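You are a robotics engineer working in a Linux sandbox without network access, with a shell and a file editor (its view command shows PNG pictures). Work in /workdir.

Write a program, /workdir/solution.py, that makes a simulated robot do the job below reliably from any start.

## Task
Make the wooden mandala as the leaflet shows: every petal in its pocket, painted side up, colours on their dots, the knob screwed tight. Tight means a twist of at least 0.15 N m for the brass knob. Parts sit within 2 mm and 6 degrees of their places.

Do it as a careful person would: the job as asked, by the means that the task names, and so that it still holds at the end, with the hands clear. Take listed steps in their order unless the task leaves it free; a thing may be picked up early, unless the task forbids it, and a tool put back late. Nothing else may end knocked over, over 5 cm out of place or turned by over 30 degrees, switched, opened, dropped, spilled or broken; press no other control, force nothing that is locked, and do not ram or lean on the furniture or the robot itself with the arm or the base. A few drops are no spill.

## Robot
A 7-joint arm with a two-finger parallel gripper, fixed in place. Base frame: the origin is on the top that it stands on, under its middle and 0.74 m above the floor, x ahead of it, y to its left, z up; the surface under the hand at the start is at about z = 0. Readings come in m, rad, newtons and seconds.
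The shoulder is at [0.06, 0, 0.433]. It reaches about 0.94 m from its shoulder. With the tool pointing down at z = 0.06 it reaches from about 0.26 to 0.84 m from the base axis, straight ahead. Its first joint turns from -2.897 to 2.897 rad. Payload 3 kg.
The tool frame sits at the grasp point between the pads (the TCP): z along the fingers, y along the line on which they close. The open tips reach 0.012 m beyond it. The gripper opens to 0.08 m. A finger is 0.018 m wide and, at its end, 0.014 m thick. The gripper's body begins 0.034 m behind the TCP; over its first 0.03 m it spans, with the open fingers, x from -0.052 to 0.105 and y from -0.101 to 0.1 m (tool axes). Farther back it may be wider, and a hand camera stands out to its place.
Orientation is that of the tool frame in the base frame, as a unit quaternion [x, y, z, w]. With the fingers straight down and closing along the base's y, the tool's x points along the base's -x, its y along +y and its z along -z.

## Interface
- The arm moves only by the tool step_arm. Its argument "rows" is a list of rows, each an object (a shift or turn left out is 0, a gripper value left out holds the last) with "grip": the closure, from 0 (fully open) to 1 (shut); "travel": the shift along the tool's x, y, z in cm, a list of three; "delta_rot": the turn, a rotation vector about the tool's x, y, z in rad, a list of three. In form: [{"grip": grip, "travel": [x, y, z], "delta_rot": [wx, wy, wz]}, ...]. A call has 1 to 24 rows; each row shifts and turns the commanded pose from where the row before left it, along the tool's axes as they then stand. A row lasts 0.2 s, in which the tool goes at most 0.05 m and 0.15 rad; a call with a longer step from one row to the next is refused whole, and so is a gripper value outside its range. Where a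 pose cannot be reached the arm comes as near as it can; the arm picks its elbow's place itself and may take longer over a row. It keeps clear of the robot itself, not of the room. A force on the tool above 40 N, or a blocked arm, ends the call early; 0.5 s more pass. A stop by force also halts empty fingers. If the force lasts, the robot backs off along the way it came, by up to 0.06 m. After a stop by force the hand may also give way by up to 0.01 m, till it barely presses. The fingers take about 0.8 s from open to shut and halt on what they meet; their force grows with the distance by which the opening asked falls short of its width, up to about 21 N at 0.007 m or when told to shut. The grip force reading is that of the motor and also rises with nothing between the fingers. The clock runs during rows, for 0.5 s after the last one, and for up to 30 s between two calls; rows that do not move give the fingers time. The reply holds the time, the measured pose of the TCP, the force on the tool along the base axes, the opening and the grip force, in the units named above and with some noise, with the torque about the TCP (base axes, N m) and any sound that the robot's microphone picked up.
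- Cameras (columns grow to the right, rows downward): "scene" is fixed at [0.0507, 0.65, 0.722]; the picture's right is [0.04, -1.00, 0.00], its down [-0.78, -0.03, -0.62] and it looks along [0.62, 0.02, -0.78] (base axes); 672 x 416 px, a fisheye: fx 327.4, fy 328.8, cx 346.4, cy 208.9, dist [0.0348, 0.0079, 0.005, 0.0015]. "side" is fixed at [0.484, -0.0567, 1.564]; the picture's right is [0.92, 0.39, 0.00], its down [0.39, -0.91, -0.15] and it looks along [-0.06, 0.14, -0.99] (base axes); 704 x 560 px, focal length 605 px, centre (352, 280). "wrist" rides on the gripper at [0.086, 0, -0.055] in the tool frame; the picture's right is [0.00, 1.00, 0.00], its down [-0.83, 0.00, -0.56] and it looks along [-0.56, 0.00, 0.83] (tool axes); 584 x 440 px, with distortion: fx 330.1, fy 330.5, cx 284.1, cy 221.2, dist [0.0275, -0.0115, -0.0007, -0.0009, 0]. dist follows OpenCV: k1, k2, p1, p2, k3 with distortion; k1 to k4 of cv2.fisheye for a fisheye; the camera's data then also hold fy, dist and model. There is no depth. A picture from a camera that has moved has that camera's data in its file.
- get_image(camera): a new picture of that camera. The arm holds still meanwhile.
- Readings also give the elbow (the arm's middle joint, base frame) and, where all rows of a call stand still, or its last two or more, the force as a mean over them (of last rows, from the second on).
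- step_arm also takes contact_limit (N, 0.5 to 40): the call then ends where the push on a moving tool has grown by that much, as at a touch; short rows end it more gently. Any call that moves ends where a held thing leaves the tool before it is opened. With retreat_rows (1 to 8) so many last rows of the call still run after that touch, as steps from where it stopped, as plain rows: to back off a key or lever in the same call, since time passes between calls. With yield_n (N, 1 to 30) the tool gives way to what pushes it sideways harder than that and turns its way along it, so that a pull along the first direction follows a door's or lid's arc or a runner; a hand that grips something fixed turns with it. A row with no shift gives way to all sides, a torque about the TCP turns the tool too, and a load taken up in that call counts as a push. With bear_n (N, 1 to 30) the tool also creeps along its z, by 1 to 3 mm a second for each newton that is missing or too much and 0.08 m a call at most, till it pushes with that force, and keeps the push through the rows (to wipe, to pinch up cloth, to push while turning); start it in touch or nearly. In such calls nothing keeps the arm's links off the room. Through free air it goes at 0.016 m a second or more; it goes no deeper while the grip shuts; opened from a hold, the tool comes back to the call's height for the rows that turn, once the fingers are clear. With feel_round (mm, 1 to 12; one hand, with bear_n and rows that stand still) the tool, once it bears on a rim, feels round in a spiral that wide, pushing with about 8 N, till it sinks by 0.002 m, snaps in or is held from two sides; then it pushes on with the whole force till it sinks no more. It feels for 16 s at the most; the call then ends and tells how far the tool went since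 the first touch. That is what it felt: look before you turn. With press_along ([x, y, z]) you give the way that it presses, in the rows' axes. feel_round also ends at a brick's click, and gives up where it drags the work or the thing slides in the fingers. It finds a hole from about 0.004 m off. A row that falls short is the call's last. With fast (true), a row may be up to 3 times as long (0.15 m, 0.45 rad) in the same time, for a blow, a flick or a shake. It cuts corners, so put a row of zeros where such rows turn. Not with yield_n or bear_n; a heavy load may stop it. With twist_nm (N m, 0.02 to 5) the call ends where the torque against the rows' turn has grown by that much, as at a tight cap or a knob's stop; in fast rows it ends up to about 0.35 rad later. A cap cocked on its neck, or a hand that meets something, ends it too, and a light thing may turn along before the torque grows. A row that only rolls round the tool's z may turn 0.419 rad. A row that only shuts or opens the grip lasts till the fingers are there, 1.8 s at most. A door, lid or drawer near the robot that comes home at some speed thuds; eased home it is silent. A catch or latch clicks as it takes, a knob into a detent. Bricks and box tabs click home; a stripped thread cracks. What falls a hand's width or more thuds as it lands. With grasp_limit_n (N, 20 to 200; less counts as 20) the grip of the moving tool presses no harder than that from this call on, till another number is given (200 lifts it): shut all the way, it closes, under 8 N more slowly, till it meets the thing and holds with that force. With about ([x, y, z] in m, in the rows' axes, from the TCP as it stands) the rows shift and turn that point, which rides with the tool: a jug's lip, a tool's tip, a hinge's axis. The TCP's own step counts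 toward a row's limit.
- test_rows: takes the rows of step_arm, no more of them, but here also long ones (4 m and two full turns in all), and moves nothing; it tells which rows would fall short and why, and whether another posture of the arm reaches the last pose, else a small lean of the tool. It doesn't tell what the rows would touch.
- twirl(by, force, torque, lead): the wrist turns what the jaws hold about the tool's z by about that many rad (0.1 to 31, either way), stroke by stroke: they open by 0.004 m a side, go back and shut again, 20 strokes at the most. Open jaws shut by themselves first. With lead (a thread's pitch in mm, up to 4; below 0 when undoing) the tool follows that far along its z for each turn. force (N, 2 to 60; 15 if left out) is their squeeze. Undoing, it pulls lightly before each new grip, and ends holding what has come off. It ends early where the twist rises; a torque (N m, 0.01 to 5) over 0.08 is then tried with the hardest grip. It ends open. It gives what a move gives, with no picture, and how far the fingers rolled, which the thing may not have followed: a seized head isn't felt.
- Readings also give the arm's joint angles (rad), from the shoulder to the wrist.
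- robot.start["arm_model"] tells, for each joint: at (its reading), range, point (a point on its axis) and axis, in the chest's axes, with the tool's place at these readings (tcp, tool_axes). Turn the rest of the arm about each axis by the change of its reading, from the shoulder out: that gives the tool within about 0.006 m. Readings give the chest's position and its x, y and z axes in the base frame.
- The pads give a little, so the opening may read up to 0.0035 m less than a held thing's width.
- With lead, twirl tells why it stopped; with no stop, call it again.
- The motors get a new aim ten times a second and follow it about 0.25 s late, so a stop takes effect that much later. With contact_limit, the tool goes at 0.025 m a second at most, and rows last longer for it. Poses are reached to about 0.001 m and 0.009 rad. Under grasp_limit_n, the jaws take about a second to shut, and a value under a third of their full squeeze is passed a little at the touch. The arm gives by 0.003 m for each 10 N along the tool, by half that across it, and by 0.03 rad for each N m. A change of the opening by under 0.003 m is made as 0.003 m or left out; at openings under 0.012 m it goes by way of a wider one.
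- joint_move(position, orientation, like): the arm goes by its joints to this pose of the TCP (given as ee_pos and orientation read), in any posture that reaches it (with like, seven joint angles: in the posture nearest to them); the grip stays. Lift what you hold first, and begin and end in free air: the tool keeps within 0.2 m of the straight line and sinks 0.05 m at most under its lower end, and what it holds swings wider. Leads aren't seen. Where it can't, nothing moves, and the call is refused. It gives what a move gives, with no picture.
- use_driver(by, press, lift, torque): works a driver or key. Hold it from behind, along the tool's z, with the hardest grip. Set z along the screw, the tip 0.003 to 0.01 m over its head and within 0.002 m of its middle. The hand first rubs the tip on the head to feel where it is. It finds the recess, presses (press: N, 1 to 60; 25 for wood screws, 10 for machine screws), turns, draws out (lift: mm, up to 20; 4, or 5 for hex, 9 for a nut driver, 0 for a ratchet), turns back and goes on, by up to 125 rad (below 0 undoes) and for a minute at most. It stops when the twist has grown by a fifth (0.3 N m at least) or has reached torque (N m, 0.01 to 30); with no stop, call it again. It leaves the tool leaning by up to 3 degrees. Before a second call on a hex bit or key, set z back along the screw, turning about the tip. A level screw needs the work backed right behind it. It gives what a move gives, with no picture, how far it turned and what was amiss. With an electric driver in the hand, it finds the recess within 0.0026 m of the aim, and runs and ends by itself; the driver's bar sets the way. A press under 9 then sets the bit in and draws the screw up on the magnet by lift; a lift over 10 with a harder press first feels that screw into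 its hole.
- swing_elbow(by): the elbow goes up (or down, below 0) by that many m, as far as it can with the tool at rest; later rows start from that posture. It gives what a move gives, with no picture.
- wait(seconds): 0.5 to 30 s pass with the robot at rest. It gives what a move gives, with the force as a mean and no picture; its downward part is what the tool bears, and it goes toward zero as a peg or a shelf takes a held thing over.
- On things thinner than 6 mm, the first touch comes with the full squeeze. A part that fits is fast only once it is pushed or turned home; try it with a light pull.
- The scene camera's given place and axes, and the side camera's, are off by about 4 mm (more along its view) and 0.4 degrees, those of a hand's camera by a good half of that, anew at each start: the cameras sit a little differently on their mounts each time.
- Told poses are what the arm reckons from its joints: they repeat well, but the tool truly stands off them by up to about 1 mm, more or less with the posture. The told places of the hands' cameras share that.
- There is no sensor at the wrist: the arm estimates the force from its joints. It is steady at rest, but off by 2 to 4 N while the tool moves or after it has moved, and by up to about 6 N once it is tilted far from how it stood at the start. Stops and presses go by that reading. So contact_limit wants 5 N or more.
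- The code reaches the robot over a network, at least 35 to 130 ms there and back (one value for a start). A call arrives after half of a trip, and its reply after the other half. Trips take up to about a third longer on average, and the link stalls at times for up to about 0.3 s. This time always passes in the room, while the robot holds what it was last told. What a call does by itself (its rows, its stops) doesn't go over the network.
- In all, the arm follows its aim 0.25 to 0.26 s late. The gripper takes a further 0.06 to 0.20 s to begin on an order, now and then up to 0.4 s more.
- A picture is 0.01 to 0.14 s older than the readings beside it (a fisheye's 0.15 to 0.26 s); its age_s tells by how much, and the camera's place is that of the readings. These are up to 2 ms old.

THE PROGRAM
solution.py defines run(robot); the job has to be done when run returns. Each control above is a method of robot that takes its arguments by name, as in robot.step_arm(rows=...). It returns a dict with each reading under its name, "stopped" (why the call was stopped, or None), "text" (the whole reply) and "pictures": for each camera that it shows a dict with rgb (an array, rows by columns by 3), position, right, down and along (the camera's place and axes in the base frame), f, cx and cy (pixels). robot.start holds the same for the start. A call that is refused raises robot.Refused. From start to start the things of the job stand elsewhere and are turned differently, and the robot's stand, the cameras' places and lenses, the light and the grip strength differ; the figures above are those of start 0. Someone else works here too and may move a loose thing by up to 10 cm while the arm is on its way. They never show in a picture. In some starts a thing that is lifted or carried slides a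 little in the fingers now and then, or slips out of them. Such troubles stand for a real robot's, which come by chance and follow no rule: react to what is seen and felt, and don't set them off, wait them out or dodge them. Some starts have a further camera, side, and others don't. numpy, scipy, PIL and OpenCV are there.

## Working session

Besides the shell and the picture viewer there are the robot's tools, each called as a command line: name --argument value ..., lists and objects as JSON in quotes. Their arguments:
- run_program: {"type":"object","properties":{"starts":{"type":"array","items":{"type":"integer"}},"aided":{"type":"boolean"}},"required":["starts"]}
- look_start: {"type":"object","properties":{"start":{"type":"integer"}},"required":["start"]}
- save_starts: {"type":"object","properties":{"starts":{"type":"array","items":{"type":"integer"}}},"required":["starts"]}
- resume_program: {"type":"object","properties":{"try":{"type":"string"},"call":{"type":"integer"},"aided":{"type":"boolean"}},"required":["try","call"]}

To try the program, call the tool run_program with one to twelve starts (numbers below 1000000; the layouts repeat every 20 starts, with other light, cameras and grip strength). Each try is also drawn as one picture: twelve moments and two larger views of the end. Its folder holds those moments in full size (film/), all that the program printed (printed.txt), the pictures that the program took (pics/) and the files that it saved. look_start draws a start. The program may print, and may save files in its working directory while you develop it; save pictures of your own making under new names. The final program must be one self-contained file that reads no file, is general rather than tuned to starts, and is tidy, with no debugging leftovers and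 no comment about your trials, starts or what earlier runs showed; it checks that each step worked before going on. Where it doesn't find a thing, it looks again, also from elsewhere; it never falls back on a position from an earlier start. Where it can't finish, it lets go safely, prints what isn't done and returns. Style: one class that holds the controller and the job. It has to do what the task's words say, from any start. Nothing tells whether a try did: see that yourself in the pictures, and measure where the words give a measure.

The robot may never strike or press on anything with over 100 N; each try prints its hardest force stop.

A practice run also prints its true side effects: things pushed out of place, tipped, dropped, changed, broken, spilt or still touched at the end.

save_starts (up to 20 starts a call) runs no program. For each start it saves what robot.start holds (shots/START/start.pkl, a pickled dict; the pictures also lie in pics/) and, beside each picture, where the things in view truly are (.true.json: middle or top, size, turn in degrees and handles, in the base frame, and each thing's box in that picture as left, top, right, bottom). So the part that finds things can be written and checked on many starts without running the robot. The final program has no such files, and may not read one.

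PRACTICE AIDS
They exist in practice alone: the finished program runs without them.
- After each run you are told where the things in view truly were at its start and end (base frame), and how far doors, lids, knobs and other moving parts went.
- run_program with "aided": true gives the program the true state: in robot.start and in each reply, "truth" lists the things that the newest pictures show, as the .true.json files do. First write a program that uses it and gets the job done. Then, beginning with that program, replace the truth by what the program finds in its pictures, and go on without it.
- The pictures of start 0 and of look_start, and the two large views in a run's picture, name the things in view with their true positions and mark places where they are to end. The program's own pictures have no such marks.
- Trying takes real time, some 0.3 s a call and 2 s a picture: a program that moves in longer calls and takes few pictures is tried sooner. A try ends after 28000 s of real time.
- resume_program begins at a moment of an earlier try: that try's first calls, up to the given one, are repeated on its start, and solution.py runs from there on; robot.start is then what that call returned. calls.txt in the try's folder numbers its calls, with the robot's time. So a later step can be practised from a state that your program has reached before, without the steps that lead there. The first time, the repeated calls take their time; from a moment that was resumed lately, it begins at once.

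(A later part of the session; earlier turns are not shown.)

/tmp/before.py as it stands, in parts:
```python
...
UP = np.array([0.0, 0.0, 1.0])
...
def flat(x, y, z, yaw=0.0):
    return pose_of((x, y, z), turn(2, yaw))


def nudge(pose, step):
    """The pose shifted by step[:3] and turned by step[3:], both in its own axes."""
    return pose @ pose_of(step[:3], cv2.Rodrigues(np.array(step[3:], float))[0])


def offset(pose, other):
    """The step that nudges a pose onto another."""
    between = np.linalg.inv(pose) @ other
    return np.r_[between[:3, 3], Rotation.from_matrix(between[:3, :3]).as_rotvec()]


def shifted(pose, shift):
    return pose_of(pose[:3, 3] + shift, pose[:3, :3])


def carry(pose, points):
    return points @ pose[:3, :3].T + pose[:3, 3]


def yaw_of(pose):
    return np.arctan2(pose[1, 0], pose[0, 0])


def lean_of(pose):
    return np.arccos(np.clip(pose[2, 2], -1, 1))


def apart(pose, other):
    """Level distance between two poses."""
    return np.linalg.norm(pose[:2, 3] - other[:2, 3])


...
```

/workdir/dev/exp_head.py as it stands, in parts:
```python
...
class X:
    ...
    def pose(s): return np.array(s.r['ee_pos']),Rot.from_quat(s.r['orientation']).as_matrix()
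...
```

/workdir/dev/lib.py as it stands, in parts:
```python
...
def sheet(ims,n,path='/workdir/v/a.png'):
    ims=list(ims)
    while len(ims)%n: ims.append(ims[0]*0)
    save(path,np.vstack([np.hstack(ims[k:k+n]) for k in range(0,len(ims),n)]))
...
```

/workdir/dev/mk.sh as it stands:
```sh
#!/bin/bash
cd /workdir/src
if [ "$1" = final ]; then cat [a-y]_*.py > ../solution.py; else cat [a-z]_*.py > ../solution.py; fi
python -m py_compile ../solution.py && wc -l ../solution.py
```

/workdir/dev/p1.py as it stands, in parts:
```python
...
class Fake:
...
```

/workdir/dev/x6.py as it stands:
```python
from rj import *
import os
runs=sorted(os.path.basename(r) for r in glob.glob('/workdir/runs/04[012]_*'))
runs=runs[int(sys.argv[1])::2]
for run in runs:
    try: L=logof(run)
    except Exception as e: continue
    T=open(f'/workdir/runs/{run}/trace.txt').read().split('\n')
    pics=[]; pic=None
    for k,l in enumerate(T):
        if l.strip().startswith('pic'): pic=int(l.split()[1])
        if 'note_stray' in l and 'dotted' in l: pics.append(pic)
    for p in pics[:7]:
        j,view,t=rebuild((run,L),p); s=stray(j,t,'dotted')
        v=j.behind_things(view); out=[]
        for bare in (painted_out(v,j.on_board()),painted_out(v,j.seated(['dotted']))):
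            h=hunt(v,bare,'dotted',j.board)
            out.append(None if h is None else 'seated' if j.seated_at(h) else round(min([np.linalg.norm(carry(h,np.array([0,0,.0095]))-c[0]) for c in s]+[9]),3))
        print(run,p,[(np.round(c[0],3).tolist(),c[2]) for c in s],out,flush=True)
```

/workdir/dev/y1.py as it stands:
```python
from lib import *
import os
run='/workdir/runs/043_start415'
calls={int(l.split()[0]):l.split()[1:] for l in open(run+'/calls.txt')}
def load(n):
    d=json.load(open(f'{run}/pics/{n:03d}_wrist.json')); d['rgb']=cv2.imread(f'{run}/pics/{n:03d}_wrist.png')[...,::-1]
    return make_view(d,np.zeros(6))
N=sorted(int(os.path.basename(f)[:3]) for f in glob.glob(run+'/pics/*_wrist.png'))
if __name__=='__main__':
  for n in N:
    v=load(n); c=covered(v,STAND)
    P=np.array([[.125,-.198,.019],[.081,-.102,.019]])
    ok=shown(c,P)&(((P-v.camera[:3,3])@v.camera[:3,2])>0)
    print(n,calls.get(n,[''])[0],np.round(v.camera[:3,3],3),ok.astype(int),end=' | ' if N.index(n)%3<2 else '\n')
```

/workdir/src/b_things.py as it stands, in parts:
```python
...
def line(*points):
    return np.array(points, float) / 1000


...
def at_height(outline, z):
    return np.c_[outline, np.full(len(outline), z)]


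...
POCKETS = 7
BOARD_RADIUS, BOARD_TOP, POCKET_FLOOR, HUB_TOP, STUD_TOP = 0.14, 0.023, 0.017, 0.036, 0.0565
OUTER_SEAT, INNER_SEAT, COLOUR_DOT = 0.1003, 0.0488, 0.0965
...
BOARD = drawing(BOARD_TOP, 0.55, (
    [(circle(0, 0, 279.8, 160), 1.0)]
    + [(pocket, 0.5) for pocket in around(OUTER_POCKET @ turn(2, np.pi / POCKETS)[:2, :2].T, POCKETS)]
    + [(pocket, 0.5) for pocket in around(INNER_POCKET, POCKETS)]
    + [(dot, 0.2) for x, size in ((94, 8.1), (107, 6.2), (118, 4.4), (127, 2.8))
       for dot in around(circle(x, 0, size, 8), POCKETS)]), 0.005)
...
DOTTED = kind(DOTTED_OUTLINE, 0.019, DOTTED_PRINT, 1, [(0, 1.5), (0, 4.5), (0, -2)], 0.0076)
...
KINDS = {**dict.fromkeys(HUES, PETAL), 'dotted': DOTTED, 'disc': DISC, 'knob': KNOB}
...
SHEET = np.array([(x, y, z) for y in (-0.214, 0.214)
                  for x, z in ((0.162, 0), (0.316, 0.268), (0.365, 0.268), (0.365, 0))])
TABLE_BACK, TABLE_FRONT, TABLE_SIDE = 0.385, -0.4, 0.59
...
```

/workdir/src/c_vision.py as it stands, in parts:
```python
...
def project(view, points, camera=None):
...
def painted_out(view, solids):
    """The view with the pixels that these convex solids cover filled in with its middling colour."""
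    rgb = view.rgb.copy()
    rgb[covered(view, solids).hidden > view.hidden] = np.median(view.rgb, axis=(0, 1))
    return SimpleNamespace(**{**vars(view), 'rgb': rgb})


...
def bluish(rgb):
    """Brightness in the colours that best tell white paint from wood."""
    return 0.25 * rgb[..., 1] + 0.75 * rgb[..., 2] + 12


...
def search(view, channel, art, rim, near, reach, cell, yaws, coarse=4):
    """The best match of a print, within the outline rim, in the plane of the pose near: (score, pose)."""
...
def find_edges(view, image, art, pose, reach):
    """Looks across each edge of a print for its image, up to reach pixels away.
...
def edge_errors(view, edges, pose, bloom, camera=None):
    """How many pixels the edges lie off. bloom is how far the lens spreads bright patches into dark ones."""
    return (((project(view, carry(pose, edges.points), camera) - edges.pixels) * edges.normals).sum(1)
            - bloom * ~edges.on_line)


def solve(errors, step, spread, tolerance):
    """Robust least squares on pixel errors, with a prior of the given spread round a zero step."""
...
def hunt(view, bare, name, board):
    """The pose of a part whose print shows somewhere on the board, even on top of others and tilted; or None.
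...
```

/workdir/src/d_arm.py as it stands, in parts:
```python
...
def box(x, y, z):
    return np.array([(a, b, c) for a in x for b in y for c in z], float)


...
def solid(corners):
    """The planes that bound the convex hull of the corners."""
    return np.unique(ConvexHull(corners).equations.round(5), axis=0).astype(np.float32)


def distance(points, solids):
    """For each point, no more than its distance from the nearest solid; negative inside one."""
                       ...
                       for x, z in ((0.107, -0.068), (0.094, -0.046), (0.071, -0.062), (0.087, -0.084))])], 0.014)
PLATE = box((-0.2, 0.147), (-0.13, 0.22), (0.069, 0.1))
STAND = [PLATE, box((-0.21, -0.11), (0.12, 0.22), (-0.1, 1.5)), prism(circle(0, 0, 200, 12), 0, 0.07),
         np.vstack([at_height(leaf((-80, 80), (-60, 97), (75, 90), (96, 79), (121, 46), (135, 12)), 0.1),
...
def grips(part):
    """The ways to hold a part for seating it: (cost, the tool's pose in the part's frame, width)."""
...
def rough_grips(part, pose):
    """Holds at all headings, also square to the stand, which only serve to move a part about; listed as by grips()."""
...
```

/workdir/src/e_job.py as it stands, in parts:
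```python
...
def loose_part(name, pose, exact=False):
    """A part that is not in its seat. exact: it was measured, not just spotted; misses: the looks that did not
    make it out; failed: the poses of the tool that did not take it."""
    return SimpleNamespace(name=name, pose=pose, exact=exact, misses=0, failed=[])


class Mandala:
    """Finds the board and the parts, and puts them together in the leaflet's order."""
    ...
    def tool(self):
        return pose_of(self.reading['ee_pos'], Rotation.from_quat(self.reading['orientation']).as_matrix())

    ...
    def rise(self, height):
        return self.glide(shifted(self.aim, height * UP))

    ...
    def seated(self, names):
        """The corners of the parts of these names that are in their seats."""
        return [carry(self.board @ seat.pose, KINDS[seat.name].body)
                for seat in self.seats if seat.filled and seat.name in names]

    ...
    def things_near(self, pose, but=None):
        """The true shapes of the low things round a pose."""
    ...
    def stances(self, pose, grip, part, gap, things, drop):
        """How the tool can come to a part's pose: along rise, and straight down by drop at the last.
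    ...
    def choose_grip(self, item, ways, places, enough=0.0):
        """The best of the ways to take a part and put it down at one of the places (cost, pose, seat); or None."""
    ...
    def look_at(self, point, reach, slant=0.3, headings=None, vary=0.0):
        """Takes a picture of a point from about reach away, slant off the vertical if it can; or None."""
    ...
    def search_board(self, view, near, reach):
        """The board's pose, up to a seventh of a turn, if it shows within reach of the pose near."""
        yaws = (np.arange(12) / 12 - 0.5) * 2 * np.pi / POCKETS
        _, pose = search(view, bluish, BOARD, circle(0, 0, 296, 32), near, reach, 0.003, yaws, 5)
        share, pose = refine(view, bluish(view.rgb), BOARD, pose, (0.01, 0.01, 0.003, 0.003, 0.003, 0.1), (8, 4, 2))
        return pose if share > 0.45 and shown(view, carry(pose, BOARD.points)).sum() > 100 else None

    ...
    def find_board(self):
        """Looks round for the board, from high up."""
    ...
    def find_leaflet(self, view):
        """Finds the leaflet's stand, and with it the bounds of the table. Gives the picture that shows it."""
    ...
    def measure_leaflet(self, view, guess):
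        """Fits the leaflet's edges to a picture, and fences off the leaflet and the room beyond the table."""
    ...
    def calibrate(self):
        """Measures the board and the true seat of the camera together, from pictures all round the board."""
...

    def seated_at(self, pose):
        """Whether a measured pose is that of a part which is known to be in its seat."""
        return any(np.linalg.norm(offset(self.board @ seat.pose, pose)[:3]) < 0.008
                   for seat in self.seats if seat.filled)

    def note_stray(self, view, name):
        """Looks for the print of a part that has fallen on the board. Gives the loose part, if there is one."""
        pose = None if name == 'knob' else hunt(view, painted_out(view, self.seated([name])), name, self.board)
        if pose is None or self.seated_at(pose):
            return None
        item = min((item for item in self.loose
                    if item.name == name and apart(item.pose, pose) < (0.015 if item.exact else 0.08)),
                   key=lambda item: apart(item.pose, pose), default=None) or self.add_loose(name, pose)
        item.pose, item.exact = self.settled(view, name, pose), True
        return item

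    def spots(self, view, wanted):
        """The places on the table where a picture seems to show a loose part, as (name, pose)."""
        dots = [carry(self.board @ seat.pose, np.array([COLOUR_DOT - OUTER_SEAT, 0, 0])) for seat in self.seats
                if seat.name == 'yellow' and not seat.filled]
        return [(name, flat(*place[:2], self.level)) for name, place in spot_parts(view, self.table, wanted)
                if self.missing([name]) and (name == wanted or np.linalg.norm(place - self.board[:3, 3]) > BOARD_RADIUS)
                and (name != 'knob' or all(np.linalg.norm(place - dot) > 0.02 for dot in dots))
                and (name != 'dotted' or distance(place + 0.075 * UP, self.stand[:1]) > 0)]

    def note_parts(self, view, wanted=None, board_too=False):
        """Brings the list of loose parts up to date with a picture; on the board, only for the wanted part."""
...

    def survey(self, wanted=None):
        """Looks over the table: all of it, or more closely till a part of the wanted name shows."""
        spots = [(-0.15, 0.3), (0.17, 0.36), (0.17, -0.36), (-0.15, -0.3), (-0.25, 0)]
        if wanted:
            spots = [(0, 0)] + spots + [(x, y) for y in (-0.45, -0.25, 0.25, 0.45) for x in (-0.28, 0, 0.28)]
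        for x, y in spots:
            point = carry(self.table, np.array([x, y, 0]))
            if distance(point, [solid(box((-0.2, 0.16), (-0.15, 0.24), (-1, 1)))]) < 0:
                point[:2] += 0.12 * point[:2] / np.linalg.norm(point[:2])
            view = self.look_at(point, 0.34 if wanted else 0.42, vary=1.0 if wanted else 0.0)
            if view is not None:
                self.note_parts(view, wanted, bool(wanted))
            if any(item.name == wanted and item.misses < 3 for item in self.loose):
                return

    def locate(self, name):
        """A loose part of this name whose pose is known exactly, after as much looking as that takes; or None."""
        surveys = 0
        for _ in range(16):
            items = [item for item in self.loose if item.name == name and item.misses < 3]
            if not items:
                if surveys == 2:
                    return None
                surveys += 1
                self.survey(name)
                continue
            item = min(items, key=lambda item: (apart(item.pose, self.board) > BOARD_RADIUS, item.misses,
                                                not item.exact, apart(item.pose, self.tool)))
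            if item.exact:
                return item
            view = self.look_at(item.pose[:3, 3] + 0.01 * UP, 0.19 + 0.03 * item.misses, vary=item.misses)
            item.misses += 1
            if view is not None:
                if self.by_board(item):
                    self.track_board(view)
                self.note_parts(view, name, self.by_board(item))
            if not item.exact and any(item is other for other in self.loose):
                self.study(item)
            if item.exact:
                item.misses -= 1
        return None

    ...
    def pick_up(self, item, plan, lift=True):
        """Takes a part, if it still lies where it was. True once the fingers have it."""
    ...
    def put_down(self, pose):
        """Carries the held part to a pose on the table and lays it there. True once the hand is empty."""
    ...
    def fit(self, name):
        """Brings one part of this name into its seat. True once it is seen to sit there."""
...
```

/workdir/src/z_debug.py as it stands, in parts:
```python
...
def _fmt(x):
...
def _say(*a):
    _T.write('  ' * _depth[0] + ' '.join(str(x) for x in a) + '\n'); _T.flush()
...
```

View /workdir/v/a.png

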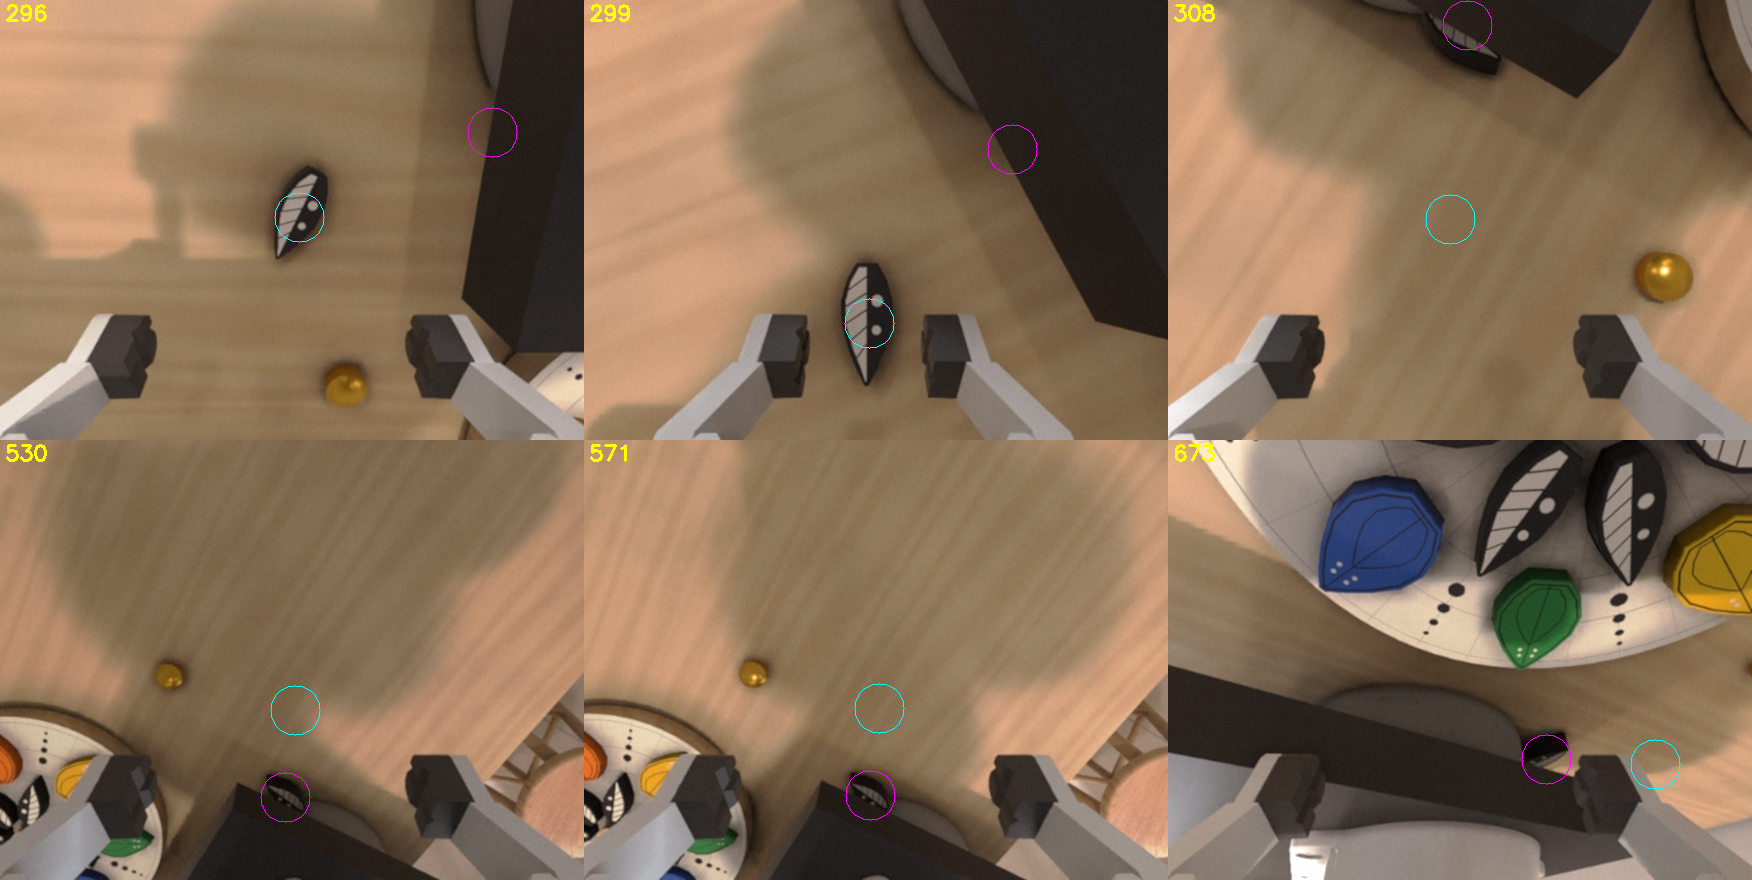

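```bash
cd /workdir/dev; cat > y3.py <<'E'
from y1 import *
G=[k for k,v in calls.items() if v[-1]=='get_image']
print(len(G),len(N))
m=dict(zip(N[1:],G))
print([(n,m[n]) for n in N if 280<n<340])
for k in range(m[291],m[314]+1): print(k,calls[k])
E
python y3.py; cat f.sh g.sh; ls ../runs | tail -20
```

```text
237 238
[(281, 242), (291, 252), (296, 256), (299, 259), (308, 268), (311, 270), (314, 273), (322, 281), (333, 291), (336, 294), (339, 297)]
252 ['365.6', 's', 'get_image']
253 ['366.9', 's', 'step_arm']
254 ['369.1', 's', 'joint_move']
255 ['370.5', 's', 'joint_move']
256 ['370.6', 's', 'get_image']
257 ['372.9', 's', 'step_arm']
258 ['376.0', 's', 'joint_move']
259 ['376.1', 's', 'get_image']
260 ['376.9', 's', 'step_arm']
261 ['380.1', 's', 'step_arm']
262 ['380.9', 's', 'step_arm']
263 ['382.1', 's', 'step_arm']
264 ['383.5', 's', 'step_arm']
265 ['384.5', 's', 'step_arm']
266 ['385.9', 's', 'step_arm']
267 ['387.4', 's', 'joint_move']
268 ['387.5', 's', 'get_image']
269 ['390.9', 's', 'joint_move']
270 ['391.0', 's', 'get_image']
271 ['393.4', 's', 'step_arm']
272 ['395.0', 's', 'joint_move']
273 ['395.1', 's', 'get_image']
#!/bin/bash
sed -n "$2,$3p" /workdir/runs/$1/trace.txt | sed 's/  */ /g; s/cpu.*//; s/stopped in row/row/; s/the force on the tool changed by as much as was aske.*/TOUCH/; s/{name=//g; s/ exact=True//g; s/ misses=/ m/g; s/ rise=.*//' | grep -v "^ fit \|travel.*True\|look_at\|track_board.*True\|^ pic \|< study = None.*False\|< relay\|< turn_over\|> turn_over\|> locate" | cut -c1-${W:-150}
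#!/bin/bash
W=230 /workdir/dev/f.sh $1 $2 $3 | grep "DROP\|< locate\|> pick_up\|shut\|held thing\|< verify\|< fit\|confirm.*False\|TOUCH" | sed 's/> pick_up.*{cost/> pick_up {cost/; s/ pose=//; s/opening.*//; s/< locate =/L/; s/> pick_up {cost=/P /; s/grip=//; s/width=/w/; s/< verify = True/V/; s/< fit = True//; s/\.[0-9]\b//g; s/- confirm.*/CONF/; s/call .*TOUCH/TOUCH/; s/call .*held thing.*/SLIP/; s/dotted/d/' | cut -c1-70 | tr '\n' ' ' | sed 's/  */ /g; s/ V /\n/g'; echo
042_start520
042_start521
042_start526
042_start527
042_start531
042_start532
042_start536
042_start538
043_start400
043_start401
043_start402
043_start403
043_start404
043_start405
043_start409
043_start410
043_start414
043_start415
043_start417
043_start419
```

```bash
cd /workdir/dev; cat p1.py; cat > y4.py <<'E'
from lib import *
from p1 import Fake
j=Mandala(Fake())
j.board=flat(.302,.07,0,0); lay=pickle.load(open('layouts.pkl','rb'))[15][1]; j.table=flat(.302,.07,0,yaw_of(lay))
j.walls=j.stand+[solid(carry(j.table,SHEET))]
for name,x in (('dotted',.081),('dotted',.12),('dotted',0.0),('red',.081),('knob',.081)):
  for yaw in (-11,80):
    row=[]
    for y in (-.102,-.11,-.12,-.13,-.14,-.15):
        item=loose_part(name,flat(x,y,0,np.radians(yaw)),True); j.loose=[item]
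        part=KINDS[name]; things=j.things_near(item.pose,item)
        ways=[(c,g,w) for c,g,w in rough_grips(part,item.pose) if j.stances(item.pose,g,part,w+.005,things,.003)]
        row.append(len(ways))
    print(name,x,yaw,row,flush=True)
E
export OMP_NUM_THREADS=1 OPENBLAS_NUM_THREADS=1; time python y4.py
```

```text
from lib import *
# offline planning check on all layouts, with true poses and a fake arm
LAY=pickle.load(open('layouts.pkl','rb')); NAME=lambda t:t['name'].split()[0 if 'petal' in t['name'] else 1]
class Fake:
    Refused=KeyError
    def __init__(s): s.start=s.make(np.array([0,0,0,2.2,0,.9,0.]),.08); s.moves=0
    def make(s,q,gap):
        T=tool_at(q); s.q=q; s.gap=gap; return {'ee_pos':T[:3,3],'orientation':Rotation.from_matrix(T[:3,:3]).as_quat(),'joint angles':q,'finger_gap':gap,'stopped':None}
    def joint_move(s,position,orientation,like): s.moves+=1; s.top=max(getattr(s,'top',0),position[2]); return s.make(np.array(like),s.gap)
    def step_arm(s,rows,**k): return s.make(s.q,.08*(1-rows[0]['grip']) if 'grip' in rows[0] else s.gap)
def addl(j,name,pose,exact): j.loose.append(loose_part(name,pose,exact)); return j.loose[-1]
def setup(n):
    r=Fake(); j=Mandala(r); B,L=LAY[n]; j.board=flat(*B[:2,3],0,yaw_of(L)-np.pi/7); j.table=pose=L
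    fences = [((1, 0, 0), TABLE_BACK), ((0, 1, 0), TABLE_SIDE), ((0, -1, 0), TABLE_SIDE)]
    j.walls = j.walls + [solid(carry(pose, SHEET))] + [np.array([np.r_[-pose[:3, :3] @ way, pose[:3, :3] @ way @ pose[:3, 3] + far]], np.float32) for way, far in fences]
    places=[(c,2*k+1,OUTER_SEAT,POCKET_FLOOR) for k,c in enumerate('red pink purple blue green yellow orange'.split())]+[('dotted',2*k,INNER_SEAT,POCKET_FLOOR) for k in range(7)]+[('disc',0,0,HUB_TOP),('knob',0,0,.048)]
    j.seats=[SimpleNamespace(name=name, pose=flat(0, 0, 0, k * np.pi / POCKETS) @ flat(radius, 0, z), filled=False,failed=[]) for name,k,radius,z in places]
    for t in truth(n): addl(j,NAME(t),flat(*t['centre'][:2],0,np.radians(t['yaw'])),True)
    return r,j
def go(j,r,item,plan):
    j.set_gap(plan.opening); r.moves=0; ok1=j.travel(plan.start); m1=r.moves; r.moves=0; r.top=0
    j.held=SimpleNamespace(name=item.name,pose=np.linalg.inv(plan.grip),gap=plan.width); j.set_gap(plan.width); j.loose=[o for o in j.loose if o is not item]
    ok2=j.travel(plan.end); j.held=None
    return f'{np.pi-lean_of(plan.grip):.2f}'+('' if ok1 else ' NOWAY1')+('' if ok2 else ' NOWAY2')+(f' h{r.top:.2f}' if r.top>.14 else '')
if __name__=='__main__':
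  for n in map(int,sys.argv[1:]):
    r,j=setup(n); out=[]; t0=time.time()
    for step in LEAFLET_STEPS:
        for name in j.missing(step):
            item=min([i for i in j.loose if i.name==name],key=lambda i:apart(i.pose,j.tool))
            plan=j.next_step(item); s=name[:3]+' '
            if plan is None:
                res=[]; j.pick_up=lambda item,plan:res.append(plan); j.relay(item)
                if not res: out.append(s+f'IMPOSSIBLE{item.pose[:2,3]}'); j.loose=[o for o in j.loose if o is not item]; continue
                s+='RELAY '+go(j,r,item,res[0])+' > '; item=addl(j,name,res[0].pose,True); plan=j.next_step(item)
            s+=go(j,r,item,plan); plan.seat.filled=True
            if s[4:]!='0.00': out.append(s)
    print(n,f'{time.time()-t0:.0f}s',' | '.join(out),flush=True)
dotted 0.081 -11 [0, 0, 6, 38, 92, 162]
dotted 0.081 80 [0, 0, 14, 39, 68, 120]
dotted 0.12 -11 [0, 6, 37, 79, 139, 208]
dotted 0.12 80 [0, 10, 40, 68, 106, 149]
dotted 0.0 -11 [0, 0, 12, 40, 85, 161]
dotted 0.0 80 [0, 3, 16, 38, 63, 114]
red 0.081 -11 [0, 0, 5, 29, 75, 161]
red 0.081 80 [0, 0, 12, 38, 75, 138]
knob 0.081 -11 [0, 0, 6, 29, 64, 109]
knob 0.081 80 [0, 0, 5, 20, 38, 76]
real	1m47.136s
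user	1m41.449s
sys	0m4.657s
```

```bash
cd /workdir/dev; cat > y5.py <<'E'
import glob,re,os,numpy as np
pat=r'<(\S+) (\S+) (\S+) y(\S+) l(\S+)>'
for r in sorted(glob.glob('/workdir/runs/*')):
    f=r+'/trace.txt'
    if not os.path.exists(f): continue
    T=open(f).read().split('\n')
    if any('DROP' in l for l in T): continue
    last=None
    for k,l in enumerate(T):
        if '> pick_up' in l: last=l
        if 'held thing' in l or ('call' in l and 'left the tool' in l):
            if not last: continue
            name=re.search(r'name=(\w+)',last).group(1); P=re.findall(pat,last)
            pos=re.search(r'\[(.*?)\]',l).group(1); pos=np.array(pos.replace(',',' ').split(),float)*1e3
            nxt=None
            for m in T[k+1:k+400]:
                if '< locate' in m and f'name={name}' in m: nxt=re.findall(pat,m)[0]; break
            g=re.search(r'grip='+pat,last); gap=re.search(r'gap (\S+)',l).group(1)
            p0=np.array(P[0],float)
            if nxt is None: print(os.path.basename(r),name,'?'); continue
            n=np.array(nxt,float); d=n[:2]-pos[:2]; a=np.degrees(np.arctan2(d[1],d[0]))-p0[3]
            print(os.path.basename(r),l.split()[2][:5],name[:6].ljust(6),'tilt %3.0f'%(180-float(g.group(5))),'z %3.0f'%pos[2],'gap',gap,'moved-from-pick %3.0f'%np.linalg.norm(pos[:2]-p0[:2]),'flew %3.0f dir %4.0f lean %3.0f'%(np.linalg.norm(d),(a+180)%360-180,n[4]))
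E
python y5.py
```

```text
015_start5 joint dotted tilt   0 z  76 gap 0.0 moved-from-pick  90 flew 125 dir   22 lean   0
018_start46 step_ dotted tilt  26 z  74 gap 0.0 moved-from-pick   2 flew 299 dir  147 lean   0
018_start52 step_ dotted tilt   0 z  71 gap 0.0 moved-from-pick   3 flew 297 dir -174 lean   0
018_start52 joint disc   tilt   0 z  66 gap 0.0 moved-from-pick   1 flew   2 dir  -12 lean   0
018_start53 green ?
029_start102 step_ purple tilt  26 z  70 gap 0.0 moved-from-pick   1 flew   5 dir  -39 lean   0
029_start105 joint yellow tilt   0 z  70 gap 0.0 moved-from-pick   6 flew  21 dir  159 lean   0
029_start105 step_ blue   tilt   9 z  71 gap 0.0156 moved-from-pick   6 flew  35 dir   85 lean   0
029_start105 step_ dotted tilt   0 z  65 gap 0.0355 moved-from-pick   0 flew   0 dir   72 lean   0
029_start113 joint purple tilt   0 z  88 gap 0.0 moved-from-pick 520 flew   4 dir -118 lean   8
029_start117 joint dotted tilt   0 z  74 gap 0.0 moved-from-pick 114 flew  19 dir  175 lean   0
029_start118 joint red    tilt   0 z  89 gap 0.0 moved-from-pick 255 flew   2 dir   65 lean   9
032_start122 step_ dotted tilt   0 z  70 gap 0.0 moved-from-pick   1 flew   4 dir -177 lean   0
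034_start127 joint purple tilt   0 z  88 gap 0.0 moved-from-pick 118 flew  17 dir -149 lean   0
034_start127 joint dotted tilt   0 z  73 gap 0.0 moved-from-pick  50 flew 492 dir -103 lean   0
034_start132 step_ orange tilt   0 z  70 gap 0.0308 moved-from-pick   7 flew  36 dir   93 lean 180
034_start132 step_ orange tilt  40 z  20 gap 0.0424 moved-from-pick   8 flew   9 dir -107 lean   0
034_start132 step_ pink   tilt  26 z  75 gap 0.0 moved-from-pick   7 flew   6 dir -107 lean   0
034_start132 step_ knob   tilt   0 z  65 gap 0.0 moved-from-pick   1 flew   1 dir  -45 lean   0
034_start134 step_ red    tilt   0 z  59 gap 0.0128 moved-from-pick 381 flew   8 dir  107 lean   0
034_start134 step_ knob   tilt   0 z  66 gap 0.0 moved-from-pick   1 flew   7 dir  -61 lean   0
034_start138 step_ blue   tilt   0 z  71 gap 0.0314 moved-from-pick   5 flew   8 dir  133 lean   0
039_start302 joint dotted tilt   0 z  80 gap 0.0 moved-from-pick 144 flew  64 dir  -95 lean 180
039_start318 joint dotted tilt  17 z  73 gap 0.0 moved-from-pick   1 flew 131 dir  135 lean   0
```

```bash
cd /workdir/dev; cat > y6.py <<'E'
import glob,re,os,json,numpy as np
pat=r'<(\S+) (\S+) (\S+) y(\S+) l(\S+)>'
for r in sorted(glob.glob('/workdir/runs/*')):
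    f=r+'/trace.txt'
    if not os.path.exists(f): continue
    T=open(f).read().split('\n')
    if any('DROP' in l for l in T): continue
    n=int(r.split('start')[1])
    init=[np.array(t['centre'][:2])*1e3 for t in json.load(open(f'/workdir/shots/{n%20}/pics/000_side.true.json'))['things'] if 'dotted' in t['name']]
    last=None
    for k,l in enumerate(T):
        if '> pick_up' in l: last=l
        if 'call' in l and 'held thing' in l and last and 'name=dotted' in last:
            P=re.findall(pat,last); p0=np.array(P[0],float)
            pos=np.array(re.search(r'\[(.*?)\]',l).group(1).replace(',',' ').split(),float)*1e3
            g=re.search(r'grip='+pat,last).groups(); out=[]
            for m in T[k+1:]:
                if '< locate' in m and 'name=dotted' in m:
                    q=np.array(re.findall(pat,m)[0],float)
                    if min(np.linalg.norm(q[:2]-i) for i in init)>3 or np.linalg.norm(q[:2]-p0[:2])<4:
                        d=q[:2]-pos[:2]; a=np.degrees(np.arctan2(d[1],d[0]))-p0[3]; out.append('%3.0f@%4.0f l%3.0f'%(np.linalg.norm(d),(a+180)%360-180,q[4]))
            print(os.path.basename(r),l.split()[2][:5],g,'from pick %3.0f'%np.linalg.norm(pos[:2]-p0[:2]),out[:3])
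E
python y6.py; grep -n "held thing" ../runs/039_start318/trace.txt | cut -c1-600
```

```text
015_start5 joint ('1.5', '0.0', '19.6', '180.0', '180.0') from pick  90 ['103@  63 l  0', '646@-130 l  0']
018_start46 step_ ('-2.0', '0.0', '22.3', '-0.0', '154.2') from pick   2 ['  1@ -24 l  0', '133@-156 l  0']
018_start52 step_ ('1.5', '0.0', '19.6', '180.0', '180.0') from pick   3 ['297@-174 l  0', '  3@ 158 l  0']
029_start105 step_ ('-0.1', '-0.1', '14.5', '-92.5', '180.0') from pick   0 ['  0@  72 l  0', '533@  74 l  0']
029_start117 joint ('1.5', '0.0', '19.6', '-0.0', '180.0') from pick 114 [' 19@ 175 l  0']
032_start122 step_ ('1.5', '0.0', '19.6', '-0.0', '180.0') from pick   1 ['  4@-177 l  0']
034_start127 joint ('1.5', '0.0', '19.6', '180.0', '180.0') from pick  50 ['474@-115 l  0', ' 28@  83 l  0']
039_start302 joint ('1.5', '0.0', '19.6', '-0.0', '180.0') from pick 144 [' 64@ -95 l180', ' 58@ -97 l 90', ' 67@ -95 l  0']
039_start318 joint ('1.5', '0.0', '21.7', '-0.0', '162.8') from pick   1 [' 46@  92 l 90', '522@ -80 l 90', '530@ -79 l180']
455:        call 279 joint_move [0.2378, -0.2474, 0.0734] F [-0.3, -1.2, -0.1] [0.09, -0.01, -0.06] gap 0.0 19.2 the held thing left the tool; the commanded pose is now the measured o ['stopped: the held thing left the tool; the commanded pose is now the measured one']
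```

```bash
cd /workdir/dev; cat > y2.py <<'E'
from y1 import *
ims=[]
for n in (577,580,589,592,602,605,707,710,720):
    v=load(n); im=np.ascontiguousarray(v.rgb.astype(np.uint8))
    cv2.putText(im,str(n),(5,20),0,.7,(255,255,0),2); ims.append(im)
sheet(ims,3)
E
python y2.py
```

```text
(no output)
```

View /workdir/v/a.png

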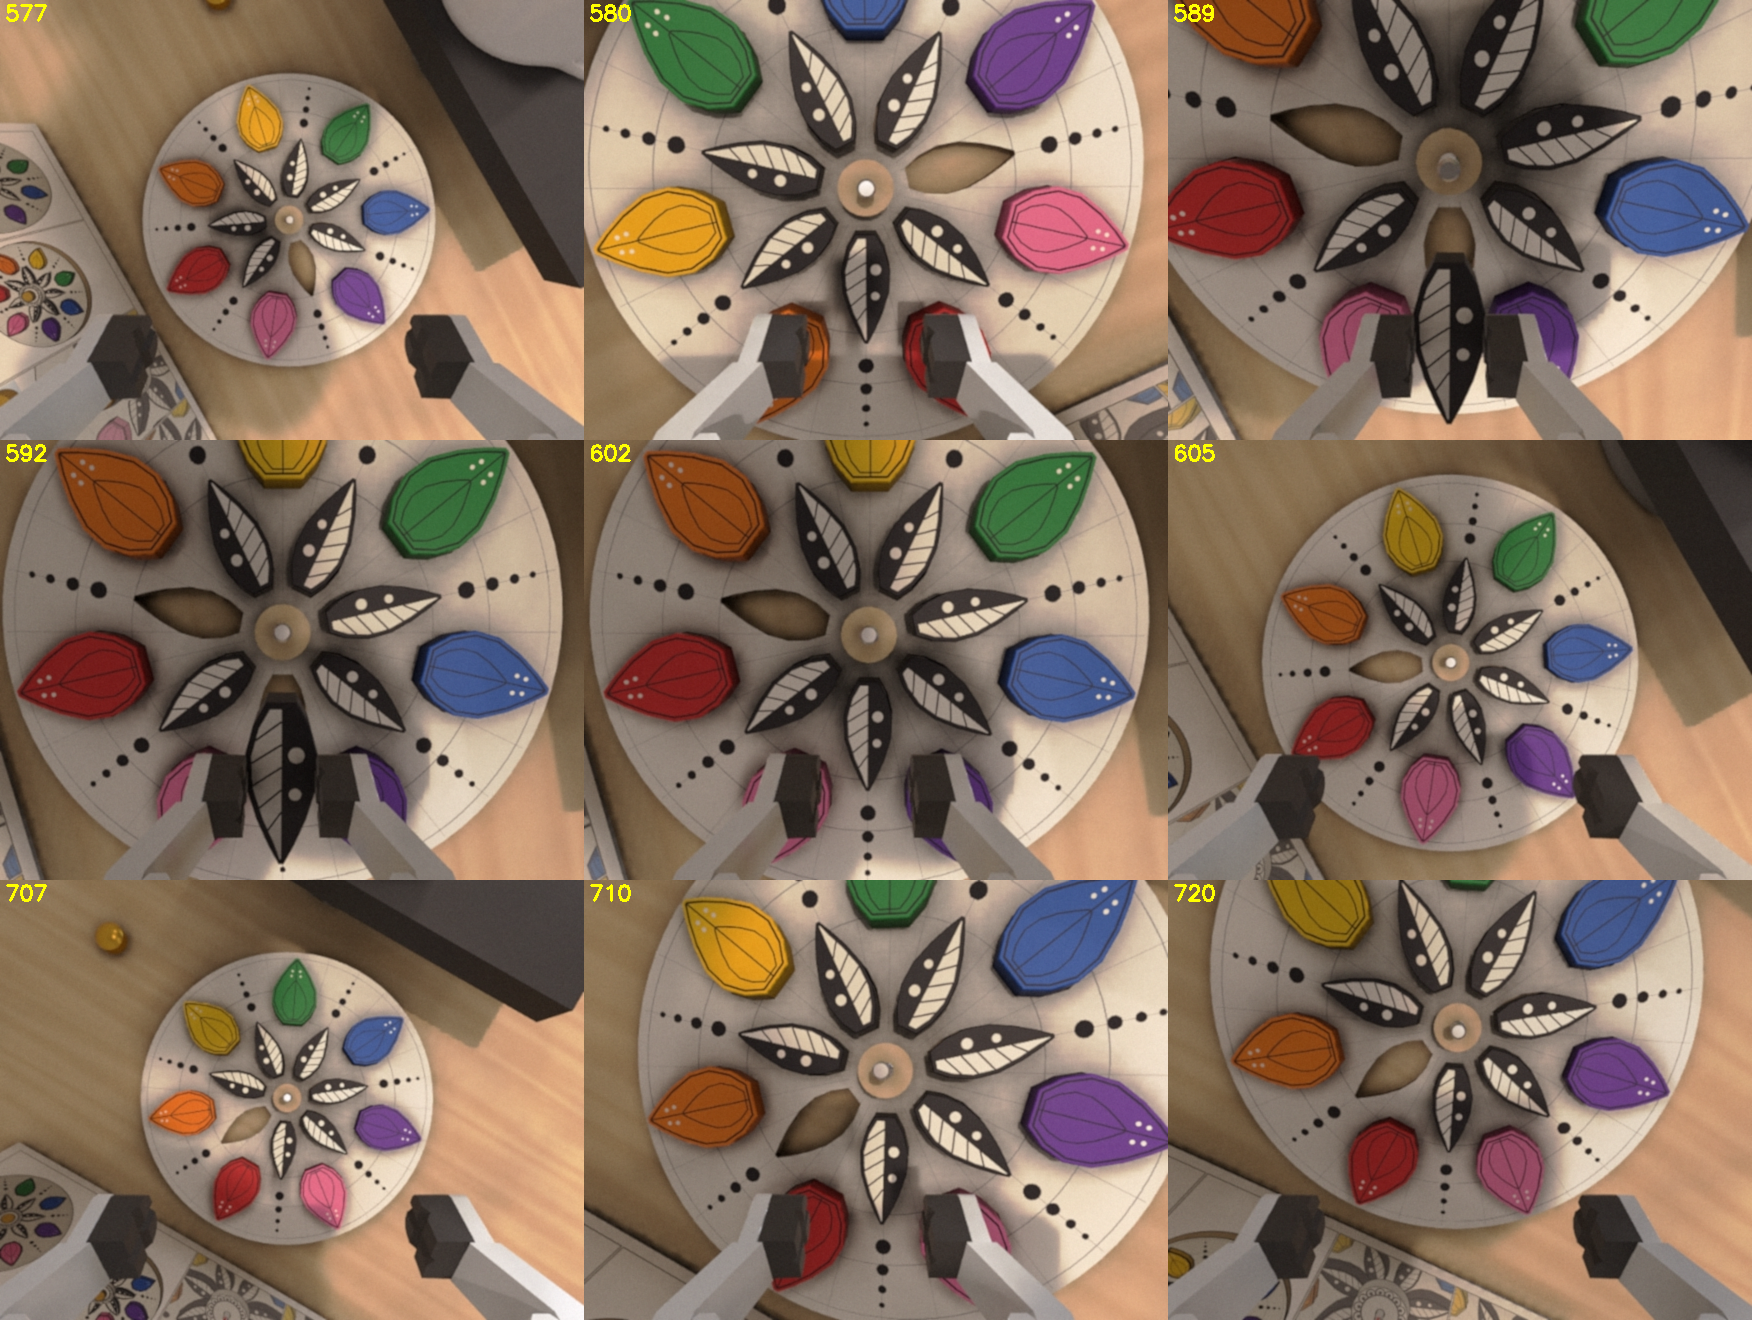

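```bash
cd /workdir/dev; export OMP_NUM_THREADS=1 OPENBLAS_NUM_THREADS=1; cat > y7.py <<'E'
from y1 import *
from p1 import Fake
views=[load(n) for n in (6,8,11,13,16)]
j=Mandala(Fake()); j.board=flat(.302,.07,0,-np.pi/7)
for v in views: v.hidden[300:]=1
E=[]
for v in views:
    p=j.search_board(v,j.board,.03); E.append(find_edges(v,bluish(v.rgb),BOARD,p,2))
f=lambda s: np.concatenate([edge_errors(v,e,nudge(j.board,s[:6]),s[-1],nudge(v.told,s[6:12])) for v,e in zip(views,E)])
sp=np.r_[.02,.02,.0007,1e-5,1e-5,.1,[.004]*3,[.006]*3,.4]; s=solve(f,solve(f,np.zeros(13),sp,4),sp,.4)
j.board=nudge(j.board,s[:6]); j.mount=s[6:12]; j.level=j.board[2,3]; print(s,f(s).std())
lay=pickle.load(open('layouts.pkl','rb'))[15][1]; j.table=flat(*j.board[:2,3],j.level,yaw_of(lay))
places=[(c,2*k+1,OUTER_SEAT,POCKET_FLOOR) for k,c in enumerate('red pink purple blue green yellow orange'.split())]+[('dotted',2*k,INNER_SEAT,POCKET_FLOOR) for k in range(7)]
j.seats=[SimpleNamespace(name=name, pose=flat(0, 0, 0, k * np.pi / POCKETS) @ flat(radius, 0, z), filled=True,failed=[]) for name,k,radius,z in places]
for n in N:
    if n<380: continue
    v=load(n)
    if not (v.camera[2,3]>.3 and apart(v.camera,j.board)<.15): continue
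    for k,seat in enumerate(j.seats[7:]): seat.filled=k!=(2 if n<590 else 0)
    v.camera=nudge(v.told,j.mount)
    h=hunt(v,painted_out(v,j.seated(['dotted'])),'dotted',j.board)
    if h is None: print(n,None); continue
    seat=min(j.seats[7:],key=lambda s:apart(j.board@s.pose,h))
    top=at_height(DOTTED.outline,.019)
    print(n,seat.filled,offset(j.board@seat.pose,h)*1e3,np.linalg.norm(project(v,carry(h,top))-project(v,carry(j.board@seat.pose,top)),axis=1).max(),flush=True)
E
python y7.py
```

```text
[-0.0001 -0.0003 -0.0006  0.     -0.      0.0023  0.0004  0.0006 -0.0007  0.0055  0.0038 -0.0032  0.1449] 0.6120435107006366
381 None
393 None
402 None
410 None
426 None
440 None
451 None
467 None
480 None
499 None
507 None
521 None
539 None
550 None
561 None
577 None
625 None
640 None
655 None
675 None
692 None
707 None
722 None
735 True [ -3.9351  -1.0926   7.4641 -61.7618 106.0302   7.683 ] 1.4531697552108835
750 None
761 None
776 None
793 None
```

```bash
cd /workdir; python - <<'E'
p='src/e_job.py'; s=open(p).read()
old=s[s.index('    def seated_at(self, pose):'):s.index('    def note_stray(')]
new='''    def seated_at(self, view, name, pose):
        """Whether a measured part is one that is known to be in its seat: it lies, or shows, just where that does."""
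        top = at_height(KINDS[name].outline, KINDS[name].height)
        return any(np.linalg.norm(offset(home, pose)[:3]) < 0.008
                   or np.abs(project(view, carry(home, top)) - project(view, carry(pose, top))).max() < 4
                   for home in (self.board @ seat.pose for seat in self.seats if seat.filled))

'''
s=s.replace(old,new); print(s.count('self.seated_at(pose)'))
s=s.replace('self.seated_at(pose)','self.seated_at(view, name, pose)')
open(p,'w').write(s)
E
dev/mk.sh final; awk 'length>120' solution.py; cd dev; export OMP_NUM_THREADS=1 OPENBLAS_NUM_THREADS=1; sed -i 's/j.seated_at(h)/j.seated_at(v,"dotted",h)/; s/for bare in (painted_out(v,j.on_board()),painted_out(v,j.seated(\[.dotted.\])))/for bare in (painted_out(v,j.seated(["dotted"])),)/' x6.py; cp o1.txt o1a.txt; cp o2.txt o2a.txt; (python x6.py 0 > o1.txt 2>&1 & python x6.py 1 > o2.txt 2>&1; wait); cat o1.txt o2.txt | grep -v "\[None\]" | awk '{print $1,$2,$NF}' | tr '\n' ';'
```

```text
2
1866 ../solution.py
040_start501 42 [np.float64(0.001)];040_start501 43 [np.float64(0.001)];040_start501 46 [np.float64(0.001)];040_start501 51 [np.float64(0.001)];040_start501 56 [np.float64(0.002)];040_start501 57 [np.float64(0.001)];040_start501 63 [np.float64(0.001)];040_start503 64 [np.float64(0.014)];040_start509 70 ['seated'];040_start514 41 [np.float64(0.001)];040_start514 52 [np.float64(0.001)];040_start517 50 [np.float64(0.001)];042_start521 108 ['seated'];042_start527 56 [np.float64(0.001)];042_start532 53 [np.float64(0.002)];042_start532 70 [np.float64(0.002)];042_start532 92 ['seated'];042_start532 97 [np.float64(0.011)];042_start538 47 [np.float64(0.002)];042_start538 69 [np.float64(0.007)];042_start538 97 [np.float64(0.005)];040_start504 48 [np.float64(0.001)];040_start504 57 [np.float64(0.002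)];040_start510 51 [np.float64(0.001)];040_start510 53 [np.float64(0.001)];040_start515 88 [np.float64(0.002)];040_start515 89 ['seated'];042_start520 66 [np.float64(0.001)];042_start536 48 [np.float64(0.002)];
```

```bash
cd /workdir; cat dev/EXP_board.py | head -50; cat > dev/EXP_plate.py <<'E'
def experiment(job, r):
    job.rise(max(0.0, 0.42 - job.tool[2, 3]))
    view, job.board = job.find_board()
    view = job.find_leaflet(view)
    job.calibrate(); job.measure_leaflet(view, job.table); job.survey()
    rng = np.random.default_rng(int(abs(job.board[0, 3]) * 1e6))
    for name in ('dotted', 'green', 'dotted', 'red', 'dotted'):
        item = job.locate(name); part = KINDS[name]
        cands = [(x, -0.13 + d) for x in np.arange(-0.1, 0.14, 0.02) for d in (0.008, 0.0)] + [(x, 0.22 - d) for x in np.arange(-0.05, 0.14, 0.02) for d in (0.008, 0)] + [(0.147 - d, y) for y in np.arange(-0.12, 0.22, 0.02) for d in (0.008, 0)]
        rng.shuffle(cands); plan = None
        ways = grips(part)
        for x, y in cands:
            p = flat(x, y, job.level); loc = carry(np.linalg.inv(job.table), p[:3, 3])
            if loc[0] < TABLE_FRONT + 0.04 or apart(p, job.board) < 0.19 or any(apart(p, o.pose) < 0.07 for o in job.loose): continue
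            ways = [w for w in rough_grips(part, item.pose) if lean_of(w[1]) < np.pi - 0.7 and w[0] < 4]
            plan = job.choose_grip(item, ways[:60], [(0, shifted(p @ flat(0, 0, 0, k * np.pi / 8), 0.002 * UP), None) for k in range(16)], 9)
            if plan: break
        if not plan: _say('DROP no plan'); continue
        if job.pick_up(item, plan) and job.put_down(plan.pose):
            job.loose = [o for o in job.loose if o.name != name or apart(o.pose, plan.pose) > 0.05]
            others = [o for o in job.loose if o.name == name]
            _say('DROP', name, _fmt(plan.pose)); print('laid', name, np.round(plan.pose[:2, 3], 3))
            # hide the other parts of this name from the search
            keep = job.spots
            job.loose = [o for o in job.loose if o.name != name]
            job.spots = lambda v, w: [(n, s) for n, s in keep(v, w) if n != name or all(apart(s, o.pose) > 0.035 for o in others)]
            t = job.reading['clock']; ok = job.fit(name); print(' fitted', ok, round(job.reading['clock'] - t))
            del job.spots
            job.loose = [o for o in job.loose if o.name != name] + others
E
cp dev/EXP_plate.py dev/EXP.py; python - <<'E'
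p='/workdir/src/e_job.py'; s=open(p).read()
old=s[s.index('    def survey(self, wanted=None):'):s.index('    def locate(self, name):')]
new='''    def survey(self, wanted=None):
        """Looks over the table: all of it, or more closely and also under the robot's plate, till a part of the
        wanted name shows."""
        spots = [(-0.15, 0.3), (0.17, 0.36), (0.17, -0.36), (-0.15, -0.3), (-0.25, 0)]
        if wanted:
            spots = [(0, 0)] + spots + [(x, y) for y in (-0.45, -0.25, 0.25, 0.45) for x in (-0.28, 0, 0.28)]
        points = carry(self.table, at_height(np.array(spots), 0))
        for point in points:
            if distance(point, [solid(box((-0.2, 0.16), (-0.15, 0.24), (-1, 1)))]) < 0:
                point[:2] += 0.12 * point[:2] / np.linalg.norm(point[:2])
        sights = [(point, 0.3) for point in points] + [(point, 0.6) for point in at_height(PLATE_RIM, self.level)
                                                       if wanted]
        for point, slant in sights:
            view = self.look_at(point, 0.34 if wanted else 0.42, slant, vary=1.0 if wanted else 0.0)
            if view is not None:
                self.note_parts(view, wanted, bool(wanted))
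            if any(item.name == wanted and item.misses < 3 for item in self.loose):
                return

'''
s=s.replace(old,new)
old="distance(place + 0.075 * UP, self.stand[:1]) > 0)]"
assert old in s
s=s.replace(old,"distance(place + 0.075 * UP, self.stand[:1]) > -0.014)]")
open(p,'w').write(s)
p='/workdir/src/d_arm.py'; s=open(p).read()
old="PLATE = box((-0.2, 0.147), (-0.13, 0.22), (0.069, 0.1))\n"
s=s.replace(old,old+"PLATE_RIM = line((-50, -130), (90, -130), (147, -40), (147, 130), (50, 220))\n")
open(p,'w').write(s)
E
dev/mk.sh
```

```text
def experiment(job, r):
    rng = np.random.default_rng(int(abs(r.start['pictures']['wrist']['rgb'].astype(float).sum())) % 100000)
    real = job.command
    state = SimpleNamespace(held=None, go=False, drops={})
    def command(control, **k):
        held = job.held
        if held is not state.held:
            state.held = held
            n = held and (held.name if held.name not in HUES else 'petal')
            state.go = bool(held) and apart(job.tool, job.board) > .15 and state.drops.get(n, 0) < {'dotted': 2}.get(n, 1) and rng.uniform() < {'petal': .2, 'dotted': .35}.get(n, 1)
            state.n = n
        if state.go and held is not None and control == 'joint_move':
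            qs = np.linspace(job.joints, k['like'], 40); P = arm_frames(qs)[3]
            ok = np.flatnonzero(np.linalg.norm(P[:, :2] - job.board[:2, 3], axis=1) < .135)
            if len(ok):
                q = qs[rng.choice(ok)]; T = tool_at(q)
                if not real(control, position=T[:3, 3].tolist(), like=q.tolist(), orientation=Rotation.from_matrix(T[:3, :3]).as_quat().tolist()): return False
                state.drops[state.n] = state.drops.get(state.n, 0) + 1; state.go = False
                jerk = rng.uniform(-1, 1, 2) * 1.0
                real('step_arm', rows=[{'grip': float(max(0, 1 - (job.gap + .012) / .08)), 'travel': [jerk[0], jerk[1], 0]}] + [{'travel': [0, 0, 0]}] * 3)
                real('step_arm', rows=[{'grip': 1.0}])
                S = [(job.board @ s.pose)[:3, 3] + KINDS[s.name].height / 2 * UP for s in job.seats if s.filled]
                t = [(np.round((np.array(c) - job.board[:3, 3]) * 1e3).tolist(), tl) for nm, c, y, tl in _truth(r, held.name) if np.linalg.norm(np.array(c[:2]) - job.board[:2, 3]) < .17 and all(np.linalg.norm(c - s) > .003 for s in S)]
                _say('DROP', held.name, 'r', np.round(apart(job.tool, job.board), 3), t)
                job.reading = dict(job.reading, stopped='the held thing left the tool'); job.aim = job.tool
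                return False
        return real(control, **k)
    job.command = command
    job.run()
1962 ../solution.py
```

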